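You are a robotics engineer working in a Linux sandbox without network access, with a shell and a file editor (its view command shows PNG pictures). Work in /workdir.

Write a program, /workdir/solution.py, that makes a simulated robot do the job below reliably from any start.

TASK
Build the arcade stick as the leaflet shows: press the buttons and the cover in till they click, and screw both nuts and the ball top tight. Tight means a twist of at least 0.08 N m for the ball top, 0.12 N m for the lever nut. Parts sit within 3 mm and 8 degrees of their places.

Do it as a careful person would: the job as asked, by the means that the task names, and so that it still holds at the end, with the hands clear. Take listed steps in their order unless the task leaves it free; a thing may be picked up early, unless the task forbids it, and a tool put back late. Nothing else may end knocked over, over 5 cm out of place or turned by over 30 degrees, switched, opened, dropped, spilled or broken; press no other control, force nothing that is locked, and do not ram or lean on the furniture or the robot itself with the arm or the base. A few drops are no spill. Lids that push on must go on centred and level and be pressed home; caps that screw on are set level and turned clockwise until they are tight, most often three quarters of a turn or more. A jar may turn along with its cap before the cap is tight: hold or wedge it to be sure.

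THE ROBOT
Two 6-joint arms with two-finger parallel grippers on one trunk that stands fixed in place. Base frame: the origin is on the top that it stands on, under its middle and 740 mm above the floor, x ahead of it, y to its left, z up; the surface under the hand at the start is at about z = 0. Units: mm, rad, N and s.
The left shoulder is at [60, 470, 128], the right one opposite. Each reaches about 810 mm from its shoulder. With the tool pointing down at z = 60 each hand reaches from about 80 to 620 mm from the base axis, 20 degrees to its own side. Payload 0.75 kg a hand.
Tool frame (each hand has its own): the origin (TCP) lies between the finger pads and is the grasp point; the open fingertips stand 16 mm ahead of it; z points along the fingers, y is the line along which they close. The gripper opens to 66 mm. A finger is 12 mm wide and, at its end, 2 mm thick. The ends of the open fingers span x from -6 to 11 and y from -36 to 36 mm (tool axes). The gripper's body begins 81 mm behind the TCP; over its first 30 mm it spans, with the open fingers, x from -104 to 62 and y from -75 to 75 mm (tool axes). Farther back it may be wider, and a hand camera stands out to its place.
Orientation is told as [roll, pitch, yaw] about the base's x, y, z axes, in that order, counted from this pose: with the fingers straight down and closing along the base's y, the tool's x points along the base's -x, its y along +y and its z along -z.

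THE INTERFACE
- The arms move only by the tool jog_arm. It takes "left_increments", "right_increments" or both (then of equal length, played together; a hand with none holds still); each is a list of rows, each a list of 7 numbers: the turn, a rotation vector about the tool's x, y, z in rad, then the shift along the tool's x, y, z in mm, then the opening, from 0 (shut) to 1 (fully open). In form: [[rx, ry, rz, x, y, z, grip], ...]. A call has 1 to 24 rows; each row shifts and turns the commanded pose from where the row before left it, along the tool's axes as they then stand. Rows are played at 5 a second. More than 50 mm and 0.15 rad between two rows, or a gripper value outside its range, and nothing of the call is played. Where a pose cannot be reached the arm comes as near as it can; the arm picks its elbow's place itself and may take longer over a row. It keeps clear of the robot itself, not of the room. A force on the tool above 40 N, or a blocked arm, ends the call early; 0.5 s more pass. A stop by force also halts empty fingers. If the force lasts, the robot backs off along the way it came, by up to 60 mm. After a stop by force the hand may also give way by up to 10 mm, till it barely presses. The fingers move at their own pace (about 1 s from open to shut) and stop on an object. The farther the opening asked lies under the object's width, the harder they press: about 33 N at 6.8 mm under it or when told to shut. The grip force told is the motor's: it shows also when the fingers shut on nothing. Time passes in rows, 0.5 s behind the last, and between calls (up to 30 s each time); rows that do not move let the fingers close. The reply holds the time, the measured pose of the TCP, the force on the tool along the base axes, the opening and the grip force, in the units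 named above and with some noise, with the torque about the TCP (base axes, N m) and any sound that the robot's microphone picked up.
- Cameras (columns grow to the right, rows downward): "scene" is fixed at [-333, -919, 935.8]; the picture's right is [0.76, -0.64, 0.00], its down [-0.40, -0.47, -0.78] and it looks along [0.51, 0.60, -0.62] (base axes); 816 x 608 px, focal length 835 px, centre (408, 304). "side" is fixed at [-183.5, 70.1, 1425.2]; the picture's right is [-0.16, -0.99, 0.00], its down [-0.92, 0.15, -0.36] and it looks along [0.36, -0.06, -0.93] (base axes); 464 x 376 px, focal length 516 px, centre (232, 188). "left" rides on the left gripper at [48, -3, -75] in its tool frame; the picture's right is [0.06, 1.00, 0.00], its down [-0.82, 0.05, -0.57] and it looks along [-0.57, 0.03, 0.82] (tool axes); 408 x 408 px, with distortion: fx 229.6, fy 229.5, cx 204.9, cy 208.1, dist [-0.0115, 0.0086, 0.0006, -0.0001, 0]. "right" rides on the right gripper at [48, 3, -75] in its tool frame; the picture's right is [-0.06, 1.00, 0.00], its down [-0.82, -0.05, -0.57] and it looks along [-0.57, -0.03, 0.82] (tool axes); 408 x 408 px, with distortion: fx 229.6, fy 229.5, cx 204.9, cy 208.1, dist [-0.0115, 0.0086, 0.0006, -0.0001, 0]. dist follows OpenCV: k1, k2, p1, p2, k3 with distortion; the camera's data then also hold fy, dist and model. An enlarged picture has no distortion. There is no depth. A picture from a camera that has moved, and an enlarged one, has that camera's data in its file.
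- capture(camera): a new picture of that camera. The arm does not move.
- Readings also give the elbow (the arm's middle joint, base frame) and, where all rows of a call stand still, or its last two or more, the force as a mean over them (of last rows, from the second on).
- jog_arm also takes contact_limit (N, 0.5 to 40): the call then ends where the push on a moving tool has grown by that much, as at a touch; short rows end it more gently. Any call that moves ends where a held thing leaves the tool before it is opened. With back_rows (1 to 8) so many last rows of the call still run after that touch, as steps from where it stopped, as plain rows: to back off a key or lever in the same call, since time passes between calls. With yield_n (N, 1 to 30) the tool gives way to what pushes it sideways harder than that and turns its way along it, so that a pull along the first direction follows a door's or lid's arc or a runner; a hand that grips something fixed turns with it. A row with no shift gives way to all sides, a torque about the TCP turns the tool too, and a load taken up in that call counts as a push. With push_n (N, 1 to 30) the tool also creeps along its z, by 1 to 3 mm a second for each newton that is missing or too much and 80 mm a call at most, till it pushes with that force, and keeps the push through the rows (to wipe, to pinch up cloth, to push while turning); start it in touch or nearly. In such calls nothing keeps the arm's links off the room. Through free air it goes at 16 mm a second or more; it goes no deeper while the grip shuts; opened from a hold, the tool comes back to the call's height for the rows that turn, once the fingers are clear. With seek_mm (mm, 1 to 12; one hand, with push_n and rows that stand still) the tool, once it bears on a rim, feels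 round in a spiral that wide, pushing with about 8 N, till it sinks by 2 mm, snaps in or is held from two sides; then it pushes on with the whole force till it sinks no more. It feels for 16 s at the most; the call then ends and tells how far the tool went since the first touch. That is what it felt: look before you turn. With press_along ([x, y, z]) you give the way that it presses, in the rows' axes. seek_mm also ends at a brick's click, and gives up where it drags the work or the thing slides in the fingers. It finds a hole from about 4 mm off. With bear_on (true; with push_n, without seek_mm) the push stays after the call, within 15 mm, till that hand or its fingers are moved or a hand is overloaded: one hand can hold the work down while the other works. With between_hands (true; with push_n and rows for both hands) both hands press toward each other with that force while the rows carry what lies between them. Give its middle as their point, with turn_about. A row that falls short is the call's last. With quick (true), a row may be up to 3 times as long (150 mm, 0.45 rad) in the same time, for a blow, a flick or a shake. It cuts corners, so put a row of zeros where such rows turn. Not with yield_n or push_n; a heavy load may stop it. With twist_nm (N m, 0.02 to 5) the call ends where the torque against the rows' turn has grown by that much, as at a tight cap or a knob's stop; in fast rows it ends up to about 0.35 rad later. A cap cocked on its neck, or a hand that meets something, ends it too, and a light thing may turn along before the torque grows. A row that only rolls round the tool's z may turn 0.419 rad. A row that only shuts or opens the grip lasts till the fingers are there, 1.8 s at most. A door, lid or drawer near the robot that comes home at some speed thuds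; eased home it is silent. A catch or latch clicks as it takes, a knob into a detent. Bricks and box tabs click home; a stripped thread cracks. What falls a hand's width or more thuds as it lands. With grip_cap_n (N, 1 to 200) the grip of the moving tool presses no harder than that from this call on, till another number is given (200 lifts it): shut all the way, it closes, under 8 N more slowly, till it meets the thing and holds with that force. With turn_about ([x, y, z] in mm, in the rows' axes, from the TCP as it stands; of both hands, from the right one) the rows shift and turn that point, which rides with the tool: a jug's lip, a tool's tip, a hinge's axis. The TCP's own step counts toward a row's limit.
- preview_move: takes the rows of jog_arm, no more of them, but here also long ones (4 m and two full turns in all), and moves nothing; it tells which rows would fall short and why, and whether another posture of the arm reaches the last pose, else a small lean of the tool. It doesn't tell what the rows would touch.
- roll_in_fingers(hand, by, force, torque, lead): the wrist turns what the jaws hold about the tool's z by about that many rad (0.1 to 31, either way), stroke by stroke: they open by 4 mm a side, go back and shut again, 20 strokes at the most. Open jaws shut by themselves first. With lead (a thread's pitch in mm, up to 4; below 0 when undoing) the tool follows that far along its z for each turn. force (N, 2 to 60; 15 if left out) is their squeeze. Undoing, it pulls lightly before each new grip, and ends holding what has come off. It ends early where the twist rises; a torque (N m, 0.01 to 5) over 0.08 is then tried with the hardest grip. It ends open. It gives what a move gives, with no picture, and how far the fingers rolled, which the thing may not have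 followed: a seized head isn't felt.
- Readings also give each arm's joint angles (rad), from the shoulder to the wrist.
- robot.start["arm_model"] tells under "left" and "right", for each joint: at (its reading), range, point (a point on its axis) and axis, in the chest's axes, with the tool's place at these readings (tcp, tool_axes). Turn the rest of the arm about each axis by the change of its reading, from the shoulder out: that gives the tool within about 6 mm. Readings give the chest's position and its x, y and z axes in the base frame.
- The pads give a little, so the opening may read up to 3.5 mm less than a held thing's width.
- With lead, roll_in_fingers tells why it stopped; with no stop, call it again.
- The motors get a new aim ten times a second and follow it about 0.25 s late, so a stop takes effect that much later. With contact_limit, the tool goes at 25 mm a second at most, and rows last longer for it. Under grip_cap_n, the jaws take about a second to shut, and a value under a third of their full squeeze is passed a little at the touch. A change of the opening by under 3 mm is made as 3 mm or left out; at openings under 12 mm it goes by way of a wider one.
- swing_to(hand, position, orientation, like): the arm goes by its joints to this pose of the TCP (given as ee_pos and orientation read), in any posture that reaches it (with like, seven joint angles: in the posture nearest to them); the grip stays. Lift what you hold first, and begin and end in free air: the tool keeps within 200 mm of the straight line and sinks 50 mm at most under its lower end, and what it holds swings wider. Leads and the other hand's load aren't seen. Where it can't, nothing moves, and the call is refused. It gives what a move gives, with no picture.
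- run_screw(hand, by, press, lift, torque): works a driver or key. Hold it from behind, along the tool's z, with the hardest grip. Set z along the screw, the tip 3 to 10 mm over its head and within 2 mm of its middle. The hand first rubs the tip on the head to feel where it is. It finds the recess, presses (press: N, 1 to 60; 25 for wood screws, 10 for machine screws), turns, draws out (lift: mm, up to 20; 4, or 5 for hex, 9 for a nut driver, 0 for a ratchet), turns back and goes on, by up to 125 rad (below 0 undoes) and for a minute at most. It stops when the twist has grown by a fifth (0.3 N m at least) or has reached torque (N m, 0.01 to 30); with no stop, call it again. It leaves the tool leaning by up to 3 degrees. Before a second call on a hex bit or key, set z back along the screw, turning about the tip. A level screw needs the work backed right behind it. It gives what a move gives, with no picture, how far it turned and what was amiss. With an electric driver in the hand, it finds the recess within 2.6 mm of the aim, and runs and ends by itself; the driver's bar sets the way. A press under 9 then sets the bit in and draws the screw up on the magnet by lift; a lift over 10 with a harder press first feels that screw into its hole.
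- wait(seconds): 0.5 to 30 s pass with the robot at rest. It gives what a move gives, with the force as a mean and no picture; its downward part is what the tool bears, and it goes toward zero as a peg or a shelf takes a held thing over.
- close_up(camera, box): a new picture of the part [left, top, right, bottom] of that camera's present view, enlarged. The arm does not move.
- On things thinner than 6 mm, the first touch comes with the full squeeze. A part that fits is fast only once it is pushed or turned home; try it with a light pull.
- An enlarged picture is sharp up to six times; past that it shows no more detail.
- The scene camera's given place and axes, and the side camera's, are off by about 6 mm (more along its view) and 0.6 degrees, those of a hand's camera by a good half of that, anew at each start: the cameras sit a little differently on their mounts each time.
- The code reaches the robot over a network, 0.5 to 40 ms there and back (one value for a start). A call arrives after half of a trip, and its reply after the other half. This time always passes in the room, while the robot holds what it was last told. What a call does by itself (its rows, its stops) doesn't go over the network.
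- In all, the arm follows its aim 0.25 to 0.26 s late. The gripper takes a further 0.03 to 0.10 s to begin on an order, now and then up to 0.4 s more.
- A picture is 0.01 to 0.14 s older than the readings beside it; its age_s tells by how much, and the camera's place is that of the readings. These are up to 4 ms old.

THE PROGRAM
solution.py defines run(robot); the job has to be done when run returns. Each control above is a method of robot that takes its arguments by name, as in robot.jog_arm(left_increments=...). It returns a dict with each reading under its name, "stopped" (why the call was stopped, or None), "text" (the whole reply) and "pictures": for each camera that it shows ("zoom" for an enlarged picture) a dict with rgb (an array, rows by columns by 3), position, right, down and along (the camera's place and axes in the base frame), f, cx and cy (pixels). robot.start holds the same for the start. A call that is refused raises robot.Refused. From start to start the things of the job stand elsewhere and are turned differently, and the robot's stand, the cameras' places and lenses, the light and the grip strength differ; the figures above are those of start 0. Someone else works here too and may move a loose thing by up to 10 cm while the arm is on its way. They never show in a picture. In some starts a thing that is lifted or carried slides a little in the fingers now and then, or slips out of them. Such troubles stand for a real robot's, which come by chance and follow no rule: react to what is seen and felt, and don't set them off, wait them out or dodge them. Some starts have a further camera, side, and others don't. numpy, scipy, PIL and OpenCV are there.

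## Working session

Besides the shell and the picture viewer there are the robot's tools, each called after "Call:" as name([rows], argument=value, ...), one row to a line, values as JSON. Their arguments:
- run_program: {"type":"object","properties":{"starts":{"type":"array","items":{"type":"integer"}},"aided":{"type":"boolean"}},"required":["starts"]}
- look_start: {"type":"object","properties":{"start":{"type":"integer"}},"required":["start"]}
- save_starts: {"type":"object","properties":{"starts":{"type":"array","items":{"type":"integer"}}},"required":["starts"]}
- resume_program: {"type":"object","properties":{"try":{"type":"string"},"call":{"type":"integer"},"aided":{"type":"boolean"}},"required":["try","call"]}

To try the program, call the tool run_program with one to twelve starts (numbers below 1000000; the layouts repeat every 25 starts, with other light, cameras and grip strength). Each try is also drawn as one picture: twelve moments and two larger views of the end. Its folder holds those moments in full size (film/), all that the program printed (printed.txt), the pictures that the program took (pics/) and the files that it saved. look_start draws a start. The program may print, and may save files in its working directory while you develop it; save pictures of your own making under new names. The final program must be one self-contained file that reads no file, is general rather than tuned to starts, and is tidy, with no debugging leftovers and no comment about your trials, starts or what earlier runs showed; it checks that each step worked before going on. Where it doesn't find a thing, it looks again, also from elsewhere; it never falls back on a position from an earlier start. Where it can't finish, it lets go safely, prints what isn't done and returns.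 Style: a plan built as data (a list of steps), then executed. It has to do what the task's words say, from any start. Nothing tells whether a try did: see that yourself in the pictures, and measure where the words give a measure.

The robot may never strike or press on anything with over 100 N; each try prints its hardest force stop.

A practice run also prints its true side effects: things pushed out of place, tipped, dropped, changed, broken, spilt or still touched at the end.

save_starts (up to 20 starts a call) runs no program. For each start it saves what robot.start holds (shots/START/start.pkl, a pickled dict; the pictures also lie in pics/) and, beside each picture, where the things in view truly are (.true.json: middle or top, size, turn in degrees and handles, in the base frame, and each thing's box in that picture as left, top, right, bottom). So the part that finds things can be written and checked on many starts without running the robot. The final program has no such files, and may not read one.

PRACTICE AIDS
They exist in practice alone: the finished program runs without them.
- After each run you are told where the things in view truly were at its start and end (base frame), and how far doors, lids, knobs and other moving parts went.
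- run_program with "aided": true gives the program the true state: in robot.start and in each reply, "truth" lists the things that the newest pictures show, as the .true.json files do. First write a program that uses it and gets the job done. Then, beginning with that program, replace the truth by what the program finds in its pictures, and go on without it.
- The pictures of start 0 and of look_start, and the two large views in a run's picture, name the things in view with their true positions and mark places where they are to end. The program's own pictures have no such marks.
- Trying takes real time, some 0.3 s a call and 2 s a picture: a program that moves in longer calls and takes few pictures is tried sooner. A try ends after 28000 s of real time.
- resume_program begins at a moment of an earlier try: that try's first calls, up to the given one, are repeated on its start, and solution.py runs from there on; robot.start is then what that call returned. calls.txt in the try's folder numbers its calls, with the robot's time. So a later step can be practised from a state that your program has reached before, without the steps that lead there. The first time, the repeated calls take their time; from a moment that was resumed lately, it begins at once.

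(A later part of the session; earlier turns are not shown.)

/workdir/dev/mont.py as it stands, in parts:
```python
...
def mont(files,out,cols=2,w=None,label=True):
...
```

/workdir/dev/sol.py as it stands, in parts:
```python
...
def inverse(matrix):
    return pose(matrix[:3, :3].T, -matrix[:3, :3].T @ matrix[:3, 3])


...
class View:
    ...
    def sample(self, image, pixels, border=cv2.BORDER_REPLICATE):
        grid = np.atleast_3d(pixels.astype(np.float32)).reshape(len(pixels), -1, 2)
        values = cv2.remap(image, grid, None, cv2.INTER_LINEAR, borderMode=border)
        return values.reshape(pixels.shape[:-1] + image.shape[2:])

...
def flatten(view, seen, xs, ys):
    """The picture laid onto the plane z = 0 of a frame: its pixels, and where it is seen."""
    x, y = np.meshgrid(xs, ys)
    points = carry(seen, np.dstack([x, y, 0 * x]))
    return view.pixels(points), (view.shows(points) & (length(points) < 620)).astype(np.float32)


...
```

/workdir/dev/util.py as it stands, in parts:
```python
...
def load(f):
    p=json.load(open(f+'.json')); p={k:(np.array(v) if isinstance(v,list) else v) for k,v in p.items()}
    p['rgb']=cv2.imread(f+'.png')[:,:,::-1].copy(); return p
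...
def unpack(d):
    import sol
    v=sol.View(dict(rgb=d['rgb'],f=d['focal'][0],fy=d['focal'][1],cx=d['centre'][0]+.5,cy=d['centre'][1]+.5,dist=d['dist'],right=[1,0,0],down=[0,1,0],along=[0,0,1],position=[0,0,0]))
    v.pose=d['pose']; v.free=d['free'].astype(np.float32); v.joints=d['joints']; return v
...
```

```bash
cd /workdir && cat src/c_parts.py
```

```text
# ---------------------------------------------------------------- the parts

@dataclass(eq=False)
class Form:
    """The shape of a part that stands on z = 0, and how the fingers take it."""
    solids: list
    marks: list             # flat outlines on the solids, such as the mouths of holes
    outline: list           # flat outlines at one height, by which the part is searched for
    face: list              # points that show its colour
    grip_width: float
    grip_height: float
    grip_depth: float       # how far the fingertips reach below that height
    symmetry: float = 0.0   # the turn after which it looks the same; 0 where it is round
    grip_yaws: tuple = tuple(np.arange(0, 360, 15) * DEG)

    @property
    def radius(self):
        return length(self.outline[0].rim(0, 2)[:, :2]).max()

    @property
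    def height(self):
        return max(solid.high for solid in self.solids)

    def edges(self, eye, step):
        rows = np.vstack([shape.edges(eye, step) for shape in self.solids + self.marks])
        return rows[~hidden(self.solids, eye, rows[:, :3])]


@dataclass(eq=False)
class Kind:
    name: str
    form: Form
    count: int
    hue: tuple = (-180, 180)
    saturation: tuple = (0.0, 1.0)
    brightness: tuple = (0.0, 99.0)     # compared with the ground round it

    def has_colour(self, colour, ground):
        hue, saturation, _ = cv2.cvtColor(np.float32([[colour]]) / 255, cv2.COLOR_RGB2HSV)[0, 0]
        values = (wrap(hue, 360), saturation, colour.sum() / (ground.sum() + 1))
        return all(low <= value <= high for value, (low, high) in zip(values, (self.hue, self.saturation, self.brightness)))


@dataclass(eq=False)
class Thing:
    kind: Kind
    pose: np.ndarray
    score: float = 1.0


def ring(diameter, z, x=0.0, y=0.0):
    return cylinder(diameter, z, z, x, y)


def spots(diameter, z):
    return ring(diameter, z).rim(z, diameter / 4)[:, :3]


def button(body):
    return Form([cylinder(body, 1.2, 17), cylinder(body + 4, 17, 20), cylinder(body - 4.7, 20.6, 25.2)], [],
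                [ring(body + 4, 19)], spots(body / 2, 25), body + 4, 18.5, 5.5)


LARGE, SMALL = button(29.8), button(23.8)
NUT = Kind("nut", Form([cylinder(19.8, 0, 11.5)], [ring(6, 11.5)], [ring(19.8, 11.5), ring(6, 11.5)], spots(13, 11.5),
                       20, 7.5, 4), 2, (22, 65), (0.3, 1))
SLEEVE = Kind("sleeve", Form([cylinder(13.2, 0, 32)], [ring(9.6, 32)], [ring(11.5, 32)],
                             np.r_[spots(11.4, 32), spots(11.4, 28), spots(11.4, 24)], 13, 26, 6), 1, (5, 35), (0.3, 1))
DISC = Kind("dust disc", Form([cylinder(37.8, 0, 2.4), cylinder(22, 2.4, 9)], [ring(14, 9)], [ring(37.8, 2)],
                              np.r_[spots(30, 2.4), spots(18, 9)], 22, 6.2, 2.6), 1, saturation=(0, 0.45), brightness=(0, 0.95))
BALL = Kind("ball top", Form([Sphere(17.4, 17.4)], [], [ring(35.5, 17.4)], spots(18, 32), 35, 17.4, 9), 1, (-15, 14), (0.45, 1))
BOARD = Kind("encoder board",
             Form([Prism(74, 42, 0, 1.6, 2), Prism(16, 18, 1.6, 14.5, 0.5), Prism(5, 30, 1.6, 7.8, 0.1, 31),
                   Prism(5, 30, 1.6, 7.8, 0.1, -31)], [],
                  [Prism(74, 42, 5, 5, 2), Prism(5, 30, 5, 5, 0.1, 31), Prism(5, 30, 5, 5, 0.1, -31)],
                  [(x, y, 1.6) for x in (-20, -10, 10, 20) for y in (-16, 16)], 16, 9.5, 4.5, np.pi, (90 * DEG, -90 * DEG)),
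             1, (110, 175), (0.15, 1))
COVER = Kind("cover", Form([Prism(81.6, 49.6, 6, 9.8, 3), Prism(74, 42, 0, 6, 1)], [], [Prism(81.6, 49.6, 9, 9, 3)],
                           spots(36, 10), 50, 8, 4.5, np.pi, (0, np.pi)), 1, (5, 35), (0.25, 1))
LEVER = Kind("lever unit",
             Form([Prism(55, 102, 27, 29.3, 5), Prism(55.6, 55.6, 0, 27, 1), cylinder(9, 29.3, 62), cylinder(6.4, 62, 69.5)],
                  [ring(7.2, 29.3, 0, 40), ring(7.2, 29.3, 0, -40)],
                  [Prism(55, 102, 29, 29, 5), ring(7.2, 29, 0, 40), ring(7.2, 29, 0, -40)],
                  spots(44, 29.3), 9, 50, 9, np.pi), 1, saturation=(0, 0.35))
WHITE = Kind("white button", SMALL, 3, saturation=(0, 0.3), brightness=(1.1, 99))
RED = Kind("red button", LARGE, 2, (-15, 14), (0.3, 1))
YELLOW = Kind("yellow button", LARGE, 2, (35, 70), (0.25, 1))
GREEN = Kind("green button", LARGE, 2, (105, 160), (0.3, 1))
BLUE = Kind("blue button", LARGE, 2, (-165, -115), (0.3, 1))
KINDS = [BOARD, COVER, WHITE, RED, YELLOW, GREEN, BLUE, LEVER, NUT, SLEEVE, DISC, BALL]


def unhidden(rows, eye, covers):
    """The rows whose points no cover hides; covers are pairs of a pose and solids."""
    for place, solids in covers:
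        into = inverse(place)
        points = carry(into, rows[:, :3])
        near = np.flatnonzero(distance_to(solids, points) < 70)
        rows = np.delete(rows, near[hidden(solids, carry(into, eye), points[near])], 0)
    return rows


def fit_form(view, form, prior, sigma, reach, covers=(), start=None):
    """Fits a part, searching this many mm round where it is expected; covers are in the camera's frame."""
    scale = view.focal[0] / prior[2, 3]
    finest = max(1.2, 0.55 * scale)

    def edges(seen):
        rows = form.edges(inverse(seen)[:3, 3], max(0.7, 1.5 / scale, form.radius / 25))
        rows = rows[view.shows(carry(seen, rows[:, :3]))]
        into = inverse(seen)
        return with_contrast(unhidden(rows, into[:3, 3], [(into @ place, solids) for place, solids in covers]))
    return fit_edges(view, edges, prior, sigma, np.geomspace(max(reach * scale, finest), finest, 6), start)


def direction_field(view, seen, xs, ys):
    """The direction of the picture's edges on a plane, as the cosine and sine of twice their angle."""
    pixels, known = flatten(view, seen, xs, ys)
    cell = (xs[1] - xs[0]) * view.focal[0] / abs(inverse(seen)[2, 3])
    tones = view.sample(cv2.GaussianBlur(view.tones, (0, 0), max(0.3, 0.4 * cell)), pixels)
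    dx, dy = (cv2.Sobel(tones, cv2.CV_32F, k, 1 - k, scale=1 / 8) for k in (1, 0))
    weight = known / ((dx * dx + dy * dy).sum(2) + (0.03 * min(cell, 1.0)) ** 2)
    return (dx * dx - dy * dy).sum(2) * weight, 2 * (dx * dy).sum(2) * weight


def match_outline(view, form, area):
    """Poses on the bench, within an area (least and greatest x and y), where a form's outline shows."""
    cell = 1.0 if form.radius < 25 else 2.0
    xs, ys = np.arange(area[0], area[2], cell), np.arange(area[1], area[3], cell)
    fields = direction_field(view, inverse(view.pose) @ shift(0, 0, form.outline[0].high + 2), xs, ys)
    rows = np.vstack([shape.rim(0, 0.5) for shape in form.outline])
    half = int(form.radius / cell) + 2
    yaws = np.arange(0, form.symmetry, 4 * DEG) if form.symmetry else [0.0]
    scores = []
    for yaw in yaws:
        i, j = np.round(carry(level(0, 0, 0, yaw), rows[:, :3])[:, :2] / cell + half).astype(int).T
        angle = 2 * (np.arctan2(rows[:, 4], rows[:, 3]) + yaw)
        score = 0
        for image, wave in zip(fields, (np.cos, np.sin)):
            kernel = np.zeros((2 * half + 1, 2 * half + 1), np.float32)
            np.add.at(kernel, (j, i), -wave(angle) / len(rows))
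            score = score + cv2.filter2D(image, -1, kernel, borderType=cv2.BORDER_CONSTANT)
        scores.append(score)
    best = np.max(scores, axis=0)
    peaks = np.argwhere((best > 0.45) & (best == cv2.dilate(best, np.ones((half, half)))))
    return [(level(xs[i], ys[j], 0, yaws[np.argmax([score[j, i] for score in scores])]), best[j, i]) for j, i in peaks]


def colours_of(view, form, seen):
    """The colour of a part's face and that of the ground round it."""
    around = form.outline[0].rim(0, 4)
    around = around[:, :3] + 8 * np.cross(around[:, 3:], UP) + UP * form.outline[0].high
    return [np.median(view.sample(view.rgb, view.pixels(carry(seen, points))), axis=0) for points in (form.face, around)]
```

```bash
cd /workdir && cat src/d_hand.py src/e_bench.py
```

```text
# ---------------------------------------------------------------- arms

LIVE_JOINTS = [0, 1, 3, 4, 5, 6]
JOINT_MARGINS = np.array([0.06, 0.06, 0.25, 0.06, 0.06, 0.06])
ELBOW_ROOM = 500.0
FULL_OPENING = 66.0
TIP = 16.0
FINGER = np.array([[13.3, 13.54, -10], [8.4, 1.52, TIP], [8.4, 0, TIP], [-1.5, -0.11, 15.8], [-12.7, 3.0, -15]])
FINGER_SHADOW = np.array([[20.4, 40, -42], [13.4, 13.6, -10], [8.4, 1.6, TIP], [8.4, 0, TIP], [-1.6, -0.1, TIP],
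                          [-27.6, 7, -57], [-16.6, 40, -57]])
CAMERA_MOUNTS = {side: pose(turn((0, 0, k * 3.43 * DEG)) @ turn((0, -35.08 * DEG, 0)) @ turn((0, 0, 90 * DEG)), (47.9, k * 2.85, z))
                 for side, k, z in (("left", -1, -75.1), ("right", 1, -73.6))}


def finger(outline, width, side):
    return (outline + (0, width / 2, 0)) * (1, side, 1)


class Chain:
    """The kinematics of an arm as its motors read it."""

    def __init__(self, model, chest):
        self.at = np.array(model["at"])[LIVE_JOINTS]
        self.limits = np.array(model["range"])[LIVE_JOINTS]
        self.points = carry(chest, model["point"])[LIVE_JOINTS]
        self.axes = unit(np.array(model["axis"])[LIVE_JOINTS] @ chest[:3, :3].T)
        self.tool = chest @ from_axes(model["tool_axes"], model["tcp"])
        self.shoulder = self.points[1]

    def frames(self, joints):
        """The tool's pose, and a point on the axis of each joint with that axis."""
        rotation, origin = np.eye(3), np.zeros(3)
        points, axes = [], []
        for point, axis, angle in zip(self.points, self.axes, joints - self.at):
            points.append(rotation @ point + origin)
            axes.append(rotation @ axis)
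            rotation = rotation @ turn(axis * angle)
            origin = points[-1] - rotation @ point
        return pose(rotation, origin) @ self.tool, np.array(points), np.array(axes)

    def forward(self, joints):
        return self.frames(joints)[0]

    def jacobian(self, joints):
        tool, points, axes = self.frames(joints)
        return tool, np.vstack([np.cross(axes, tool[:3, 3] - points).T, axes.T])

    def bearing(self, position):
        return np.arctan2(*(position - self.shoulder)[1::-1])

    def solve(self, goal, seed=None):
        """The joint angles for a pose, or None where the arm does not reach it."""
        if seed is None:
            seed = self.at.copy()
            seed[0] += self.axes[0, 2] * wrap(self.bearing(goal[:3, 3]) - self.bearing(self.tool[:3, 3]))
            tool, _, axes = self.frames(seed)
            seed[5] = wrap(seed[5] + axes[5, 2] * wrap(yaw_of(goal) - yaw_of(tool)))
        joints = np.array(seed, float)
        scale = np.array([1, 1, 1, 200, 200, 200.0])
        for _ in range(30):
            tool, slope = self.jacobian(joints)
            miss = scale * np.r_[goal[:3, 3] - tool[:3, 3], turn_of(goal[:3, :3] @ tool[:3, :3].T)]
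            if length(miss) < 0.003:
                return joints
            slope = slope * scale[:, None]
            step = np.linalg.solve(slope.T @ slope + np.eye(6), slope.T @ miss)
            joints += step * min(1, 0.4 / np.abs(step).max())
        return None

    def load(self, joints):
        """How heavily the arm's weight bears on the shoulder."""
        _, points, axes = self.frames(joints)
        outward = np.cross(axes[1], UP)
        return (0.75 * (points[2] - points[1]) + 1.35 * (points[4] - points[1])) @ outward / 300


class Hand:
    """An arm with its gripper and camera.  Poses are true ones, as far as the calibration tells."""

    ERROR_SPREAD = np.r_[np.array([1, 1, 1.5, 3, 3, 3]) * DEG, 2, 2, 2, 0.3 * DEG, 0.3 * DEG, 0.01 * DEG,
                         4, 4, 4, np.full(3, 0.4 * DEG), 0.1 * DEG]

    def __init__(self, robot, side):
        start = robot.start
        self.robot, self.side, self.sign = robot, side, 1 if side == "left" else -1
        self.chain = Chain(start["arm_model"][side], from_axes(start["chest axes"], start["chest position"]))
        self.note(start)
        self.told_mount = CAMERA_MOUNTS[side]
        self.errors = np.zeros(len(self.ERROR_SPREAD))
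        self.command = None
        self.grip = 1.0
        self.way = np.zeros(6)
        self.learnt = np.zeros((2, 6))
        self.held = None

    # what the readings mean

    def note(self, reply):
        self.reply = reply
        told = pose(Rotation.from_euler("xyz", self.reading("orientation")).as_matrix() @ DOWN, self.reading("ee_pos"))
        rough = np.array(self.reading("joint angles"))[LIVE_JOINTS]
        fine = self.chain.solve(told, rough)
        self.joints = rough if fine is None else fine
        self.width = self.reading("width")
        return reply

    def reading(self, name):
        return self.reply[f"{self.side}_{name}"]

    def bias(self, joints):
        return self.errors[:6] + np.eye(6)[1] * self.errors[18] * self.chain.load(joints)

    @property
    def base(self):
        foot = shift(*self.chain.shoulder)
        return foot @ twist(self.errors[6:12]) @ inverse(foot)

    @property
    def mount(self):
        return self.told_mount @ twist(self.errors[12:18])

    def pose_at(self, joints):
        return self.base @ self.chain.forward(joints + self.bias(joints))

    @property
    def pose(self):
        return self.pose_at(self.joints)

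    def joints_for(self, goal, seed=None):
        true = self.chain.solve(inverse(self.base) @ goal, None if seed is None else seed + self.errors[:6])
        return None if true is None else true - self.bias(true)

    def allows(self, joints):
        """Whether a posture keeps off the joints' stops and the elbow off the room beside the bench."""
        low, high = self.chain.limits.T
        return bool((joints > low + JOINT_MARGINS).all() and (joints < high - 0.06).all()
                    and abs(self.chain.frames(joints)[1][2, 1]) < ELBOW_ROOM)

    def reach(self, goal, seed=None):
        joints = self.joints_for(goal, seed)
        return joints if joints is not None and self.allows(joints) else None

    def reach_near(self, goal):
        """A posture for a pose that may give way toward the middle of the arm's range."""
        outward = (goal[:3, 3] - self.chain.shoulder) * (1, 1, 0)
        way = unit(outward) * np.sign(400 - length(outward))
        for distance in range(0, 200, 15):
            joints = self.reach(shift(*way * distance) @ goal)
            if joints is not None:
                return joints
        return None

    # seeing

    def look(self, box=None):
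        if box is None:
            return self.view_of(self.robot.capture(camera=self.side)["pictures"][self.side])
        return self.view_of(self.robot.close_up(camera=self.side, box=box)["pictures"]["zoom"])

    def view_of(self, picture):
        view = View(picture)
        joints = self.chain.solve(view.told @ inverse(self.told_mount), self.joints)
        view.joints = self.joints = self.joints if joints is None else joints
        view.pose = self.pose @ self.mount
        margin = (1.0 if self.errors.any() else 7.0) * view.focal[0] / 100
        for side in (-1, 1):
            view.cover(carry(inverse(self.mount), finger(FINGER_SHADOW, self.width, side)), margin)
        view.free[:2] = view.free[-2:] = view.free[:, :2] = view.free[:, -2:] = 0
        return view

    def find_fingers(self, view):
        """Fits the outline of the open fingers, which tells how the camera sits on the gripper."""
        rows = []
        for side in (-1, 1):
            corners = finger(FINGER, self.width, side)[::side]
            rows += [stroke(a, b, 0.7) for a, b in zip(corners, corners[1:])]
        rows = with_contrast(np.vstack(rows), LIGHTER)
        bare = View.__new__(View)
        bare.__dict__.update(view.__dict__, free=np.ones_like(view.free))
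        prior, sigma = inverse(self.told_mount), (4, 4, 4, 0.5 * DEG, 0.5 * DEG, 0.5 * DEG)
        fits = [fit_edges(bare, lambda seen: rows[bare.shows(carry(seen, rows[:, :3]))], prior, sigma,
                          (12, 8, 5, 3, 2, 1.5), prior @ shift(x, y, 0)) for x in (-5, 0, 5) for y in (-5, 0, 5)]
        return max(fits, key=lambda fit: fit.matched)

    # moving

    def lag(self, joints, way):
        """How far each joint stays from its command when it last moved the given way (+1 or -1)."""
        load = self.chain.load(joints)
        sag = np.array([0, 5 + 8 * load, 5, 0, 1.5, 0])
        friction = np.array([2.7, 7.5 + 4.8 * abs(load), 9, 3.5, 4.5, 4.3])
        learnt = self.learnt[0] * (1 - way) / 2 + self.learnt[1] * (1 + way) / 2
        return (sag - way * friction) / 1000 + learnt

    def anchor(self):
        """Gives the arm a command that is known, without moving it; only in free air."""
        self.way = np.zeros(6)
        command = self.chain.forward(self.joints - self.lag(self.joints, self.way))
        self.note(self.robot.swing_to(hand=self.side, position=command[:3, 3].tolist(), like=self.reading("joint angles"),
                                      orientation=Rotation.from_matrix(command[:3, :3] @ DOWN).as_euler("xyz").tolist()))
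        self.command = command

    def jog(self, rows, **options):
        return self.note(self.robot.jog_arm(**{self.side + "_increments": rows}, **options))

    def send(self, commands, **options):
        """Plays commanded joint angles, a row each; tells whether they were played to the end."""
        rows = []
        for joints in commands:
            goal = self.chain.forward(joints)
            step = twist_of(inverse(self.command) @ goal)
            count = int(max(length(step[:3]) / 48, length(step[3:]) / 0.145)) + 1
            start = self.command
            for k in range(1, count + 1):
                between = start @ twist(step * k / count)
                row = twist_of(inverse(self.command) @ between)
                rows.append([*row[3:].tolist(), *row[:3].tolist(), self.grip])
                self.command = between
        for first in range(0, len(rows), 24):
            if self.jog(rows[first:first + 24], **options)["stopped"]:
                self.command = None
                return False
        return True

    def follow(self, path, rest=1, extra=0.0, **options):
        """Leads the joints through a path of readings, making up for their sag and friction."""
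        if self.command is None:
            self.anchor()
        commands, last = [], self.joints
        for joints in path:
            change = joints - last
            self.way = np.where(np.abs(change) > 0.0006, np.sign(change), self.way if len(commands) else 0)
            last = np.where(np.abs(change) > 0.0006, joints, last)
            commands.append(joints - self.lag(joints, self.way) + extra)
        return self.send(commands + commands[-1:] * rest, **options)

    def learn(self, goal, start):
        moved = (np.abs(goal - start) > 0.004) & (self.way != 0)
        for row, way in enumerate((-1, 1)):
            self.learnt[row] += 0.4 * np.clip(self.joints - goal, -0.008, 0.008) * (moved & (self.way == way))

    def route(self, goal, start=None, pace=35.0):
        """Joint angles on the way to goal joint angles, along an arc round the shoulder."""
        start = self.joints if start is None else start
        ends = np.array([self.chain.forward(joints)[:3, 3] for joints in (start, goal)])
        bearings = np.unwrap([self.chain.bearing(end) for end in ends])
        radii = length((ends - self.chain.shoulder)[:, :2])
        size = max(length(ends[1] - ends[0]) / pace, np.abs(goal - start).max() / 0.11)
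        count = int(1.3 * size) + 1
        path = []
        for t in np.arange(1, count) / count:
            t = t - 0.3 * np.sin(2 * np.pi * t) / (2 * np.pi)
            seed = start + t * (goal - start)
            bearing, radius, z = (a + t * (b - a) for a, b in (bearings, radii, ends[:, 2]))
            x, y = self.chain.shoulder[:2] + radius * np.array([np.cos(bearing), np.sin(bearing)])
            joints = self.chain.solve(pose(self.chain.forward(seed)[:3, :3], (x, y, z)), seed)
            path.append(seed if joints is None else joints)
        return path + [goal]

    def go(self, joints, pace=35.0, rest=1):
        """Moves through free air to a posture."""
        start = self.joints
        if joints is None:
            raise Trouble(f"the {self.side} hand cannot reach there")
        if not self.follow(self.route(joints, pace=pace), rest):
            raise Trouble(f"the {self.side} hand was stopped: {self.reply['stopped']}")
        self.learn(joints, start)

    def set_opening(self, width, rows=4):
        self.grip = float(np.clip(width / FULL_OPENING, 0, 1))
        self.jog([[0, 0, 0, 0, 0, 0, self.grip]] * rows)


def calibrate(hands, fingers, sightings, case):
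    """Finds the arms' errors and the case's pose that best explain the sightings of both."""
    def root(fit, shift_floor, turn_floor, scale):
        floor = np.diag(np.repeat([shift_floor, turn_floor], 3) ** 2)
        spread_ = np.linalg.inv(fit.weight + np.diag([1e-3] * 3 + [10] * 3)) * scale ** 2 + floor
        return np.linalg.cholesky(np.linalg.inv(spread_)).T

    finger_roots = [root(fingers[hand], 0.1, 0.1 * DEG, 1.0) for hand in hands]
    case_roots = [root(fit, 0.35, 0.1 * DEG, 1.5) for _, _, fit in sightings]
    size = len(Hand.ERROR_SPREAD)

    def apply(values):
        for k, hand in enumerate(hands):
            hand.errors = values[3 + k * size:3 + (k + 1) * size] * Hand.ERROR_SPREAD
        return case @ level(10 * values[0], 10 * values[1], 0, 3 * DEG * values[2])

    def misses(values):
        placed = apply(values)
        rows = [values[:3] / 5, values[3:]]
        rows += [scale @ twist_of(inverse(fingers[hand].seen) @ inverse(hand.mount))
                 for hand, scale in zip(hands, finger_roots)]
        for (hand, joints, fit), scale in zip(sightings, case_roots):
            miss = scale @ twist_of(inverse(hand.pose_at(joints) @ hand.mount @ fit.seen) @ placed)
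            rows.append(miss / (1 + miss @ miss / 100) ** 0.25)
        return np.concatenate(rows)

    first = np.concatenate([np.zeros(3)] + [hand.errors / Hand.ERROR_SPREAD for hand in hands])
    return apply(least_squares(misses, first, method="lm", xtol=1e-4, ftol=1e-4).x)


# ---------------------------------------------------------------- the bench

CASE_AREA = level(270, 0, CASE_HEIGHT, -90 * DEG)
WIDE_SEARCH, NEAR_SEARCH = (8, 6, 6, 4, 4, 3, 2, 1.5, 1.2), (4, 3, 2, 1.5, 1.2)
# Looks of the left hand, mirrored for the right: aim (x, y), yaw and pitch in degrees, distance.
CALIBRATION_LOOKS = [((0, 30), 0, 0, 290), ((-10, -20), 45, 0, 220), ((20, 80), 0, 0, 170),
                     ((-20, 40), -50, 28, 310), ((0, 50), -95, 32, 320), ((10, 50), -130, 20, 260),
                     ((-10, -10), -140, 0, 230), ((20, -30), -70, 0, 190), ((-20, 60), -90, -8, 200)]
SURVEY_LOOKS = [((300, 70), -90, 0, 390), ((80, 270), -170, 20, 390), ((300, 240), -90, 0, 390),
                ((550, 340), 0, 8, 390), ((330, 410), 90, 0, 390)]


def sight_pose(target, yaw, pitch, distance, angle=10 * DEG):
    """The tool's pose that shows a target at a distance, this far off the fingers' direction."""
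    sight = np.array([48 - distance * np.sin(angle), 0, distance * np.cos(angle) - 75])
    return tool_pose(target, yaw, pitch) @ shift(*-sight)


class Bench:
    def __init__(self, robot):
        self.robot = robot
        self.hands = [Hand(robot, side) for side in ("left", "right")]
        self.case = CASE_AREA

    def park(self, hand):
        hand.go(hand.reach(tool_pose((330, hand.sign * 400, 240), 0)))

    def sight_case(self, view, reach, turns):
        trials = search_case(view, inverse(view.pose) @ self.case, reach, np.arange(-turns, turns + 1, 2.5) * DEG)
        fits = [fit_edges(view, case_edges(view), trial, (30, 30, 30, 0.1, 0.1, 0.1), WIDE_SEARCH) for trial in trials[:3]]
        best = max(fits, key=lambda fit: fit.matched)
        return best if best.share > 0.6 and best.matched > 150 else None

    def calibrate(self):
        fingers = {hand: hand.find_fingers(hand.look()) for hand in self.hands}
        sightings = []
        self.park(self.hands[1])
        for hand in self.hands:
            for (x, y), yaw, pitch, distance in CALIBRATION_LOOKS:
                hand.go(hand.reach_near(sight_pose(self.case[:3, 3] + (x, hand.sign * y, 0), hand.sign * yaw * DEG, pitch * DEG, distance)))
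                view = hand.look()
                known = sum(seen_by is hand for seen_by, _, _ in sightings)
                fit = self.sight_case(view, *((30, 5) if known else (110, 20)))
                if fit:
                    sightings.append((hand, view.joints, fit))
                    if len(sightings) == 1:
                        seen = view.pose @ fit.seen
                        self.case = level(*seen[:2, 3], CASE_HEIGHT, yaw_of(seen))
                    if known in (0, 3):
                        self.case = calibrate(self.hands, fingers, sightings, self.case)
            self.park(hand)
        self.case = calibrate(self.hands, fingers, sightings, self.case)
        self.sightings, self.fingers = sightings, fingers
```

View /workdir/start0/pics/000_scene.png

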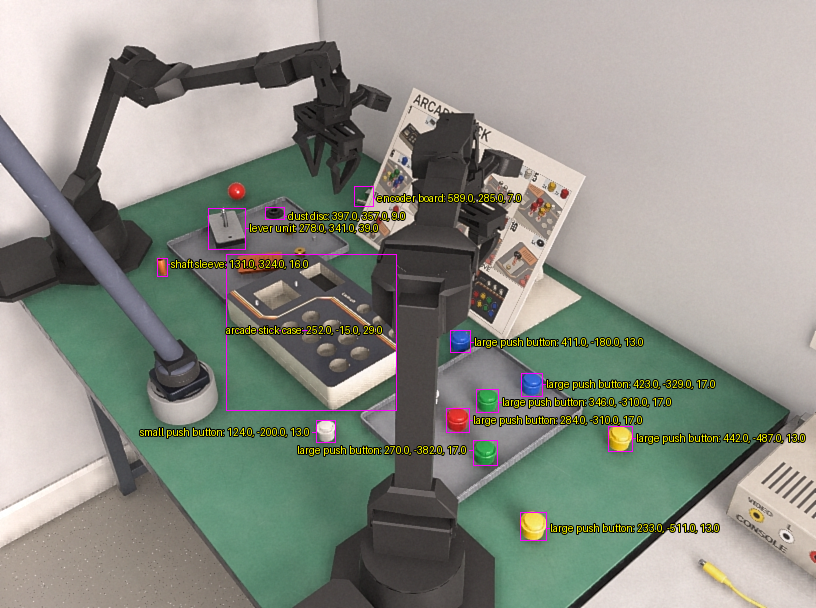

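```bash
cd /workdir && cat dev/util.py dev/x1.py dev/x2.py dev/d3.py dev/t4.py dev/d2.py; ls runs; ls shots/0 shots/0/pics; df -h . | tail -1
```

```text
import cv2,json,numpy as np,sys,pickle
sys.path.insert(0,'/workdir/dev')
from mont import mont
def load(f):
    p=json.load(open(f+'.json')); p={k:(np.array(v) if isinstance(v,list) else v) for k,v in p.items()}
    p['rgb']=cv2.imread(f+'.png')[:,:,::-1].copy(); return p
def save(f,rgb): cv2.imwrite(f,np.ascontiguousarray(np.clip(rgb,0,255).astype(np.uint8)[:,:,::-1]) if rgb.ndim==3 else rgb)
def unpack(d):
    import sol
    v=sol.View(dict(rgb=d['rgb'],f=d['focal'][0],fy=d['focal'][1],cx=d['centre'][0]+.5,cy=d['centre'][1]+.5,dist=d['dist'],right=[1,0,0],down=[0,1,0],along=[0,0,1],position=[0,0,0]))
    v.pose=d['pose']; v.free=d['free'].astype(np.float32); v.joints=d['joints']; return v
def truth(s):
    import glob
    T={}
    for f in glob.glob(f'/workdir/shots/{s%25}/pics/*.true.json')+glob.glob(f'/workdir/shots/{s%25+25}/pics/*.true.json'):
        for t in json.load(open(f))['things']: T[(t['name'],*t['centre'][:2])]=t
    return list(T.values())


import pickle
def pack(view):
    return dict(rgb=view.rgb, focal=view.focal, centre=view.centre, dist=view.dist, pose=view.pose, free=view.free.astype(np.uint8), joints=view.joints)
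def run(robot):
    np.set_printoptions(precision=2,suppress=True,linewidth=170)
    b=Bench(robot); b.calibrate(); print(b.case[:3,3], yaw_of(b.case)/DEG)
    print(len(b.sightings),[round(f.share,2) for _,_,f in b.sightings])
    views=[]
    for h in b.hands:
        for (x,y),yaw,pitch,d in SURVEY_LOOKS:
            q=h.reach_near(sight_pose(np.array([x,h.sign*y,0]),h.sign*yaw*DEG,pitch*DEG,d)); h.go(q)
            for box in (None,[0,0,208,208],[200,0,408,208]): views.append(pack(h.look(box)))
        b.park(h)
    pickle.dump(dict(views=views,case=b.case,errors=[h.errors for h in b.hands],learnt=[h.learnt for h in b.hands]),open('survey.pkl','wb'))


import pickle,os
def pack(view):
    return dict(rgb=view.rgb, focal=view.focal, centre=view.centre, dist=view.dist, pose=view.pose, free=view.free.astype(np.uint8), joints=view.joints)
def run(robot):
    np.set_printoptions(precision=2,suppress=True,linewidth=170)
    print(os.getcwd(), list(robot.start))
    D=pickle.load(open('/workdir/runs/008_start3/survey.pkl','rb'))
    now=robot.start
    robot.start=pickle.load(open('/workdir/shots/3/start.pkl','rb'))
    b=Bench(robot); b.case=D['case']
    for h,e,l in zip(b.hands,D['errors'],D['learnt']): h.errors=e; h.learnt=l; h.note(now)
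    L,R=b.hands; out={}
    def snap(h,name,p,size,looks):
        for yaw,pitch,d in looks:
            q=h.reach(sight_pose(np.array(p,float),yaw*DEG,pitch*DEG,d))
            if q is None: print('no',name,yaw,pitch); continue
            h.go(q)
            v=View(now0[h.side]); c=v.pixels(carry(inverse(h.pose@h.mount),p)); r=max(34,size/2/d*230)
            c=np.clip(c,r,408-r)
            out.setdefault(name,[]).append(pack(h.look([int(c[0]-r),int(c[1]-r),int(c[0]-r)+int(2*r),int(c[1]-r)+int(2*r)])))
    now0=robot.start['pictures']
    snap(L,'nut',(522,352,5),40,[(0,0,160),(-20,45,190),(60,45,190)])
    snap(L,'sleeve',(521,398,16),50,[(0,0,160),(0,50,190),(60,45,190)])
    snap(L,'peg',(405,233,10),40,[(-30,0,170),(-40,45,200)])
    snap(L,'board',(290,232,10),100,[(0,0,190),(-90,0,190),(-120,40,220),(-170,35,220),(20,40,230)])
    snap(L,'cover',(215,232,8),110,[(0,0,190),(-90,0,190),(-130,40,220),(-170,35,220),(20,35,230)])
    snap(L,'ball',(225,313,20),55,[(0,0,190),(-140,40,220),(-170,40,220),(80,40,220)])
    snap(L,'disc',(288,358,8),55,[(0,0,180),(-150,40,220),(90,45,220),(130,45,220)])
    snap(L,'lever',(217,442,35),130,[(90,20,220),(90,45,250),(140,45,250),(160,55,270)])
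    b.park(L)
    snap(R,'large',(506,-398,13),50,[(0,0,160),(0,50,190),(-60,50,190)])
    snap(R,'small',(415,-276,17),50,[(0,0,160),(20,50,190),(80,50,190)])
    snap(R,'pocket',carry(b.case,(-92,-26,0)),130,[(70,20,220),(100,35,230)])
    b.park(R)
    snap(L,'pocket',carry(b.case,(-92,-26,0)),130,[(0,0,190),(-90,40,220)])
    snap(L,'stud',carry(b.case,(-92,14,4)),30,[(0,0,150),(-90,45,190)])
    snap(L,'bpocket',carry(b.case,(-82,62,0)),110,[(0,0,190),(-90,30,220),(0,35,220)])
    snap(L,'hole',carry(b.case,(-6,-17,0)),60,[(-70,0,150),(-70,35,190)])
    b.park(L)
    pickle.dump(out,open('geo.pkl','wb'))
from util import *
from sol import *
O=pickle.load(open('v/det.pkl','rb')); K={k.name:k for k in KINDS}; cur=None; ims=[]; cnt={}
for o in O:
    if cur!=o['s']: cur=o['s']; V=[unpack(d) for d in pickle.load(open(f'runs/010_start{cur}/survey.pkl','rb'))['views']]
    v=V[o['i']]; seen=o['seen']; form=K[o['kind']].form
    rows=form.edges(inverse(seen)[:3,3],1.5); rows=rows[v.shows(carry(seen,rows[:,:3]))]
    if len(rows)<6: o['a']=0; continue
    px=v.pixels(carry(seen,rows[:,:3])); t=unit(v.pixels(carry(seen,rows[:,:3]+.1*rows[:,3:6]))-px); n=np.c_[-t[:,1],t[:,0]]
    g=lambda d:((v.sample(v.tones,px+.5*d)-v.sample(v.tones,px-.5*d))**2).sum(1)
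    gn,gt=g(n),g(t); o['a']=((gn-gt)/(gn+gt+.03**2)).mean()
    if o['s'] in(0,13) and o['sc']>.75 and o['k']>.9 and cnt.setdefault((o['s'],o['kind']),0)<(3 if o['kind'] in('ball top','red button') else 1):
        cnt[o['s'],o['kind']]+=1; c=v.pixels(carry(seen,[0,0,form.height/2])); r=int(form.radius*o['k']*1.3+10); s=240/(2*r)
        im=cv2.warpAffine(v.rgb[:,:,::-1],np.array([[s,0,120-s*c[0]],[0,s,120-s*c[1]]]),(240,240),flags=cv2.INTER_CUBIC)
        for p in (px-c)*s+120: cv2.circle(im,(int(p[0]+.5),int(p[1]+.5)),1,(255,0,255),-1)
        cv2.putText(im,f"{o['kind']} {o['m']/o['n']:.2f} {o['a']:.2f}",(2,12),0,.45,(255,255,255)); ims.append(im)
mont(ims,'v/a.png',8)
pickle.dump(O,open('v/det.pkl','wb'))
from util import *
from sol import *
ims=[]
for r in sys.argv[1:]:
    D=pickle.load(open(r+'/survey.pkl','rb'))
    V=[unpack(d) for d in D['views']]
    xs,ys=np.arange(-60,720,1.5),np.arange(-640,660,1.5)
    best=np.full((len(ys),len(xs)),1e9); im=np.zeros((len(ys),len(xs),3),np.uint8)
    for v in V[::3]:
        px,k=flatten(v,inverse(v.pose),xs,ys); x,y=np.meshgrid(xs,ys); d=np.sqrt((x-v.pose[0,3])**2+(y-v.pose[1,3])**2+v.pose[2,3]**2)**2/v.focal[0]+1e9*(1-k)
        m=d<best; im[m]=v.sample(v.rgb,px)[m]; best[m]=d[m]
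    ims.append(im.transpose(1,0,2)[::-1,::-1,::-1].copy())
mont(ims,'v/b.png',2)
from util import *
from sol import *
import collections
np.set_printoptions(precision=2,suppress=True,linewidth=190)
O=pickle.load(open('v/det.pkl','rb'))
EX={0:dict(nut=[(380,279),(353,200)],ball=[(372,474)],cover=[(275,223)]),1:dict(nut=[(447,124),(363,211)],ball=[(123,249)],cover=[(225,240)]),
2:dict(nut=[(324,477),(336,264)],ball=[(274,279)],cover=[(201,303)]),5:dict(nut=[(594,276),(360,196)],ball=[(148,327)],cover=[(220,220)]),
7:dict(nut=[(421,109),(372,208)],ball=[(377,471)],cover=[(234,235)]),10:dict(nut=[(358,365),(362,271)],ball=[(22,260)],cover=[(224,297)]),
13:dict(nut=[(352,195),(135,202)],ball=[(579,334)],cover=[(214,222)]),17:dict(nut=[(403,357),(364,210)],ball=[(504,340)],cover=[(225,237)])}
NM={'lever unit':'lever unit','sleeve':'shaft sleeve','dust disc':'dust disc','encoder board':'encoder board','white button':'small push button'}
st=collections.defaultdict(lambda:([],[])); best=collections.defaultdict(list)
TR={s:truth(s) for s in EX}
for o in O:
    k=o['kind']; e={'nut':'nut','ball top':'ball','cover':'cover'}.get(k)
    c=EX[o['s']][e] if e else [t['centre'][:2] for t in TR[o['s']] if t['name']==NM.get(k,'large push button')]
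    d=length(np.array(c)-o['pose'][:2,3]); o['ok']=d.min()<17; o['sh']=o['a']
    st[k][0 if o['ok'] else 1].append(o)
    if o['ok']: best[k,o['s'],d.argmin()].append(o['sh'])
for k,(T,F) in st.items():
    print(k,len(T),len(F),'true share',np.percentile([o['sh'] for o in T],[0,10,50]),'sc',np.percentile([o['sc'] for o in T],[0,10,50]),'best per thing',np.sort([max(v) for kk,v in best.items() if kk[0]==k])[:5],len([kk for kk in best if kk[0]==k]))
    F=[o for o in F if not(o['pose'][0,3]>470 and abs(o['pose'][1,3]-10)<225)]
    print('    false',len(F),[(o['s'],o['i'],round(o['sh'],2),round(float(o['sc']),2),*map(int,o['pose'][:2,3])) for o in sorted(F,key=lambda o:-o['sh'])[:6]])
003_start3
004_start0
005_start5
006_start1
006_start7
006_start8
007_start1
008_start3
009_start3
010_start0
010_start1
010_start10
010_start13
010_start17
010_start2
010_start5
010_start7
011_start3
012_start3
shots/0:
pics
start.pkl

shots/0/pics:
000_left.json
000_left.png
000_left.true.json
000_right.json
000_right.png
000_right.true.json
000_scene.json
000_scene.png
000_scene.true.json
000_side.json
000_side.png
000_side.true.json
/dev/vda        252G  2.2G   79G   3% /
```

```bash
cd /workdir && cat > dev/h1.py <<'E'
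from util import *
from sol import *
ims=[]
for s in sys.argv[1:]:
    D=pickle.load(open(f'runs/010_start{s}/survey.pkl','rb'))
    V=[unpack(d) for d in D['views']]
    xs,ys=np.arange(-60,760,2.),np.arange(-680,700,2.)
    g=np.full((len(ys),len(xs)),-9.)
    for v in V:
        px,k=flatten(v,inverse(v.pose),xs,ys)
        t=v.sample(v.tones,px)
        gr=t[...,2]-0.25*t[...,1]
        g=np.maximum(g,np.where(k>0,gr,-9))
    print(s,np.percentile(g[g>-9],[5,25,50,75,95]))
    im=cv2.applyColorMap(np.clip((g+.2)*170,0,255).astype(np.uint8),cv2.COLORMAP_VIRIDIS); im[g==-9]=128
    ims.append(im.transpose(1,0,2)[::-1,::-1].copy())
mont(ims,'v/b.png',2)
E
python3 dev/h1.py 0 1 2 5 7 10 13 17; cat dev/mont.py
```

```text
0 [-0.011154    0.01430969  0.46131186  0.60559152  0.65045658]
1 [0.02757226 0.05462616 0.51539707 0.63200933 0.67581532]
2 [-0.0189572   0.00418544  0.45651954  0.59233993  0.636262  ]
5 [-0.0526049   0.07908647  0.48643334  0.66107814  0.7297461 ]
7 [-0.00871256  0.02940914  0.47474973  0.61817361  0.67353512]
10 [0.00852131 0.05297015 0.46993752 0.63016689 0.67107261]
13 [-0.04541899 -0.01202215  0.41826734  0.56979275  0.62002784]
17 [0.03330975 0.06270127 0.49922219 0.64768857 0.69591084]
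import sys,cv2,numpy as np
def mont(files,out,cols=2,w=None,label=True):
    ims=[cv2.imread(f) if isinstance(f,str) else f for f in files]
    if w is None: w=ims[0].shape[1]
    ims2=[]
    for f,i in zip(files,ims):
        s=w/i.shape[1]
        i=cv2.resize(i,None,fx=s,fy=s,interpolation=cv2.INTER_AREA if s<1 else cv2.INTER_CUBIC) if s!=1 else i.copy()
        if label and isinstance(f,str): cv2.putText(i,f.split('/')[-1][:-4],(3,13),0,0.45,(255,0,255),1)
        ims2.append(i)
    h=max(i.shape[0] for i in ims2)
    rows=(len(ims2)+cols-1)//cols
    M=np.zeros((rows*h,cols*w,3),np.uint8)
    for k,i in enumerate(ims2):
        M[k//cols*h:k//cols*h+i.shape[0],k%cols*w:k%cols*w+min(w,i.shape[1])]=i[:,:w]
    cv2.imwrite(out,M)
if __name__=='__main__':
    mont(sys.argv[4:],sys.argv[1],int(sys.argv[2]),int(sys.argv[3]))
```

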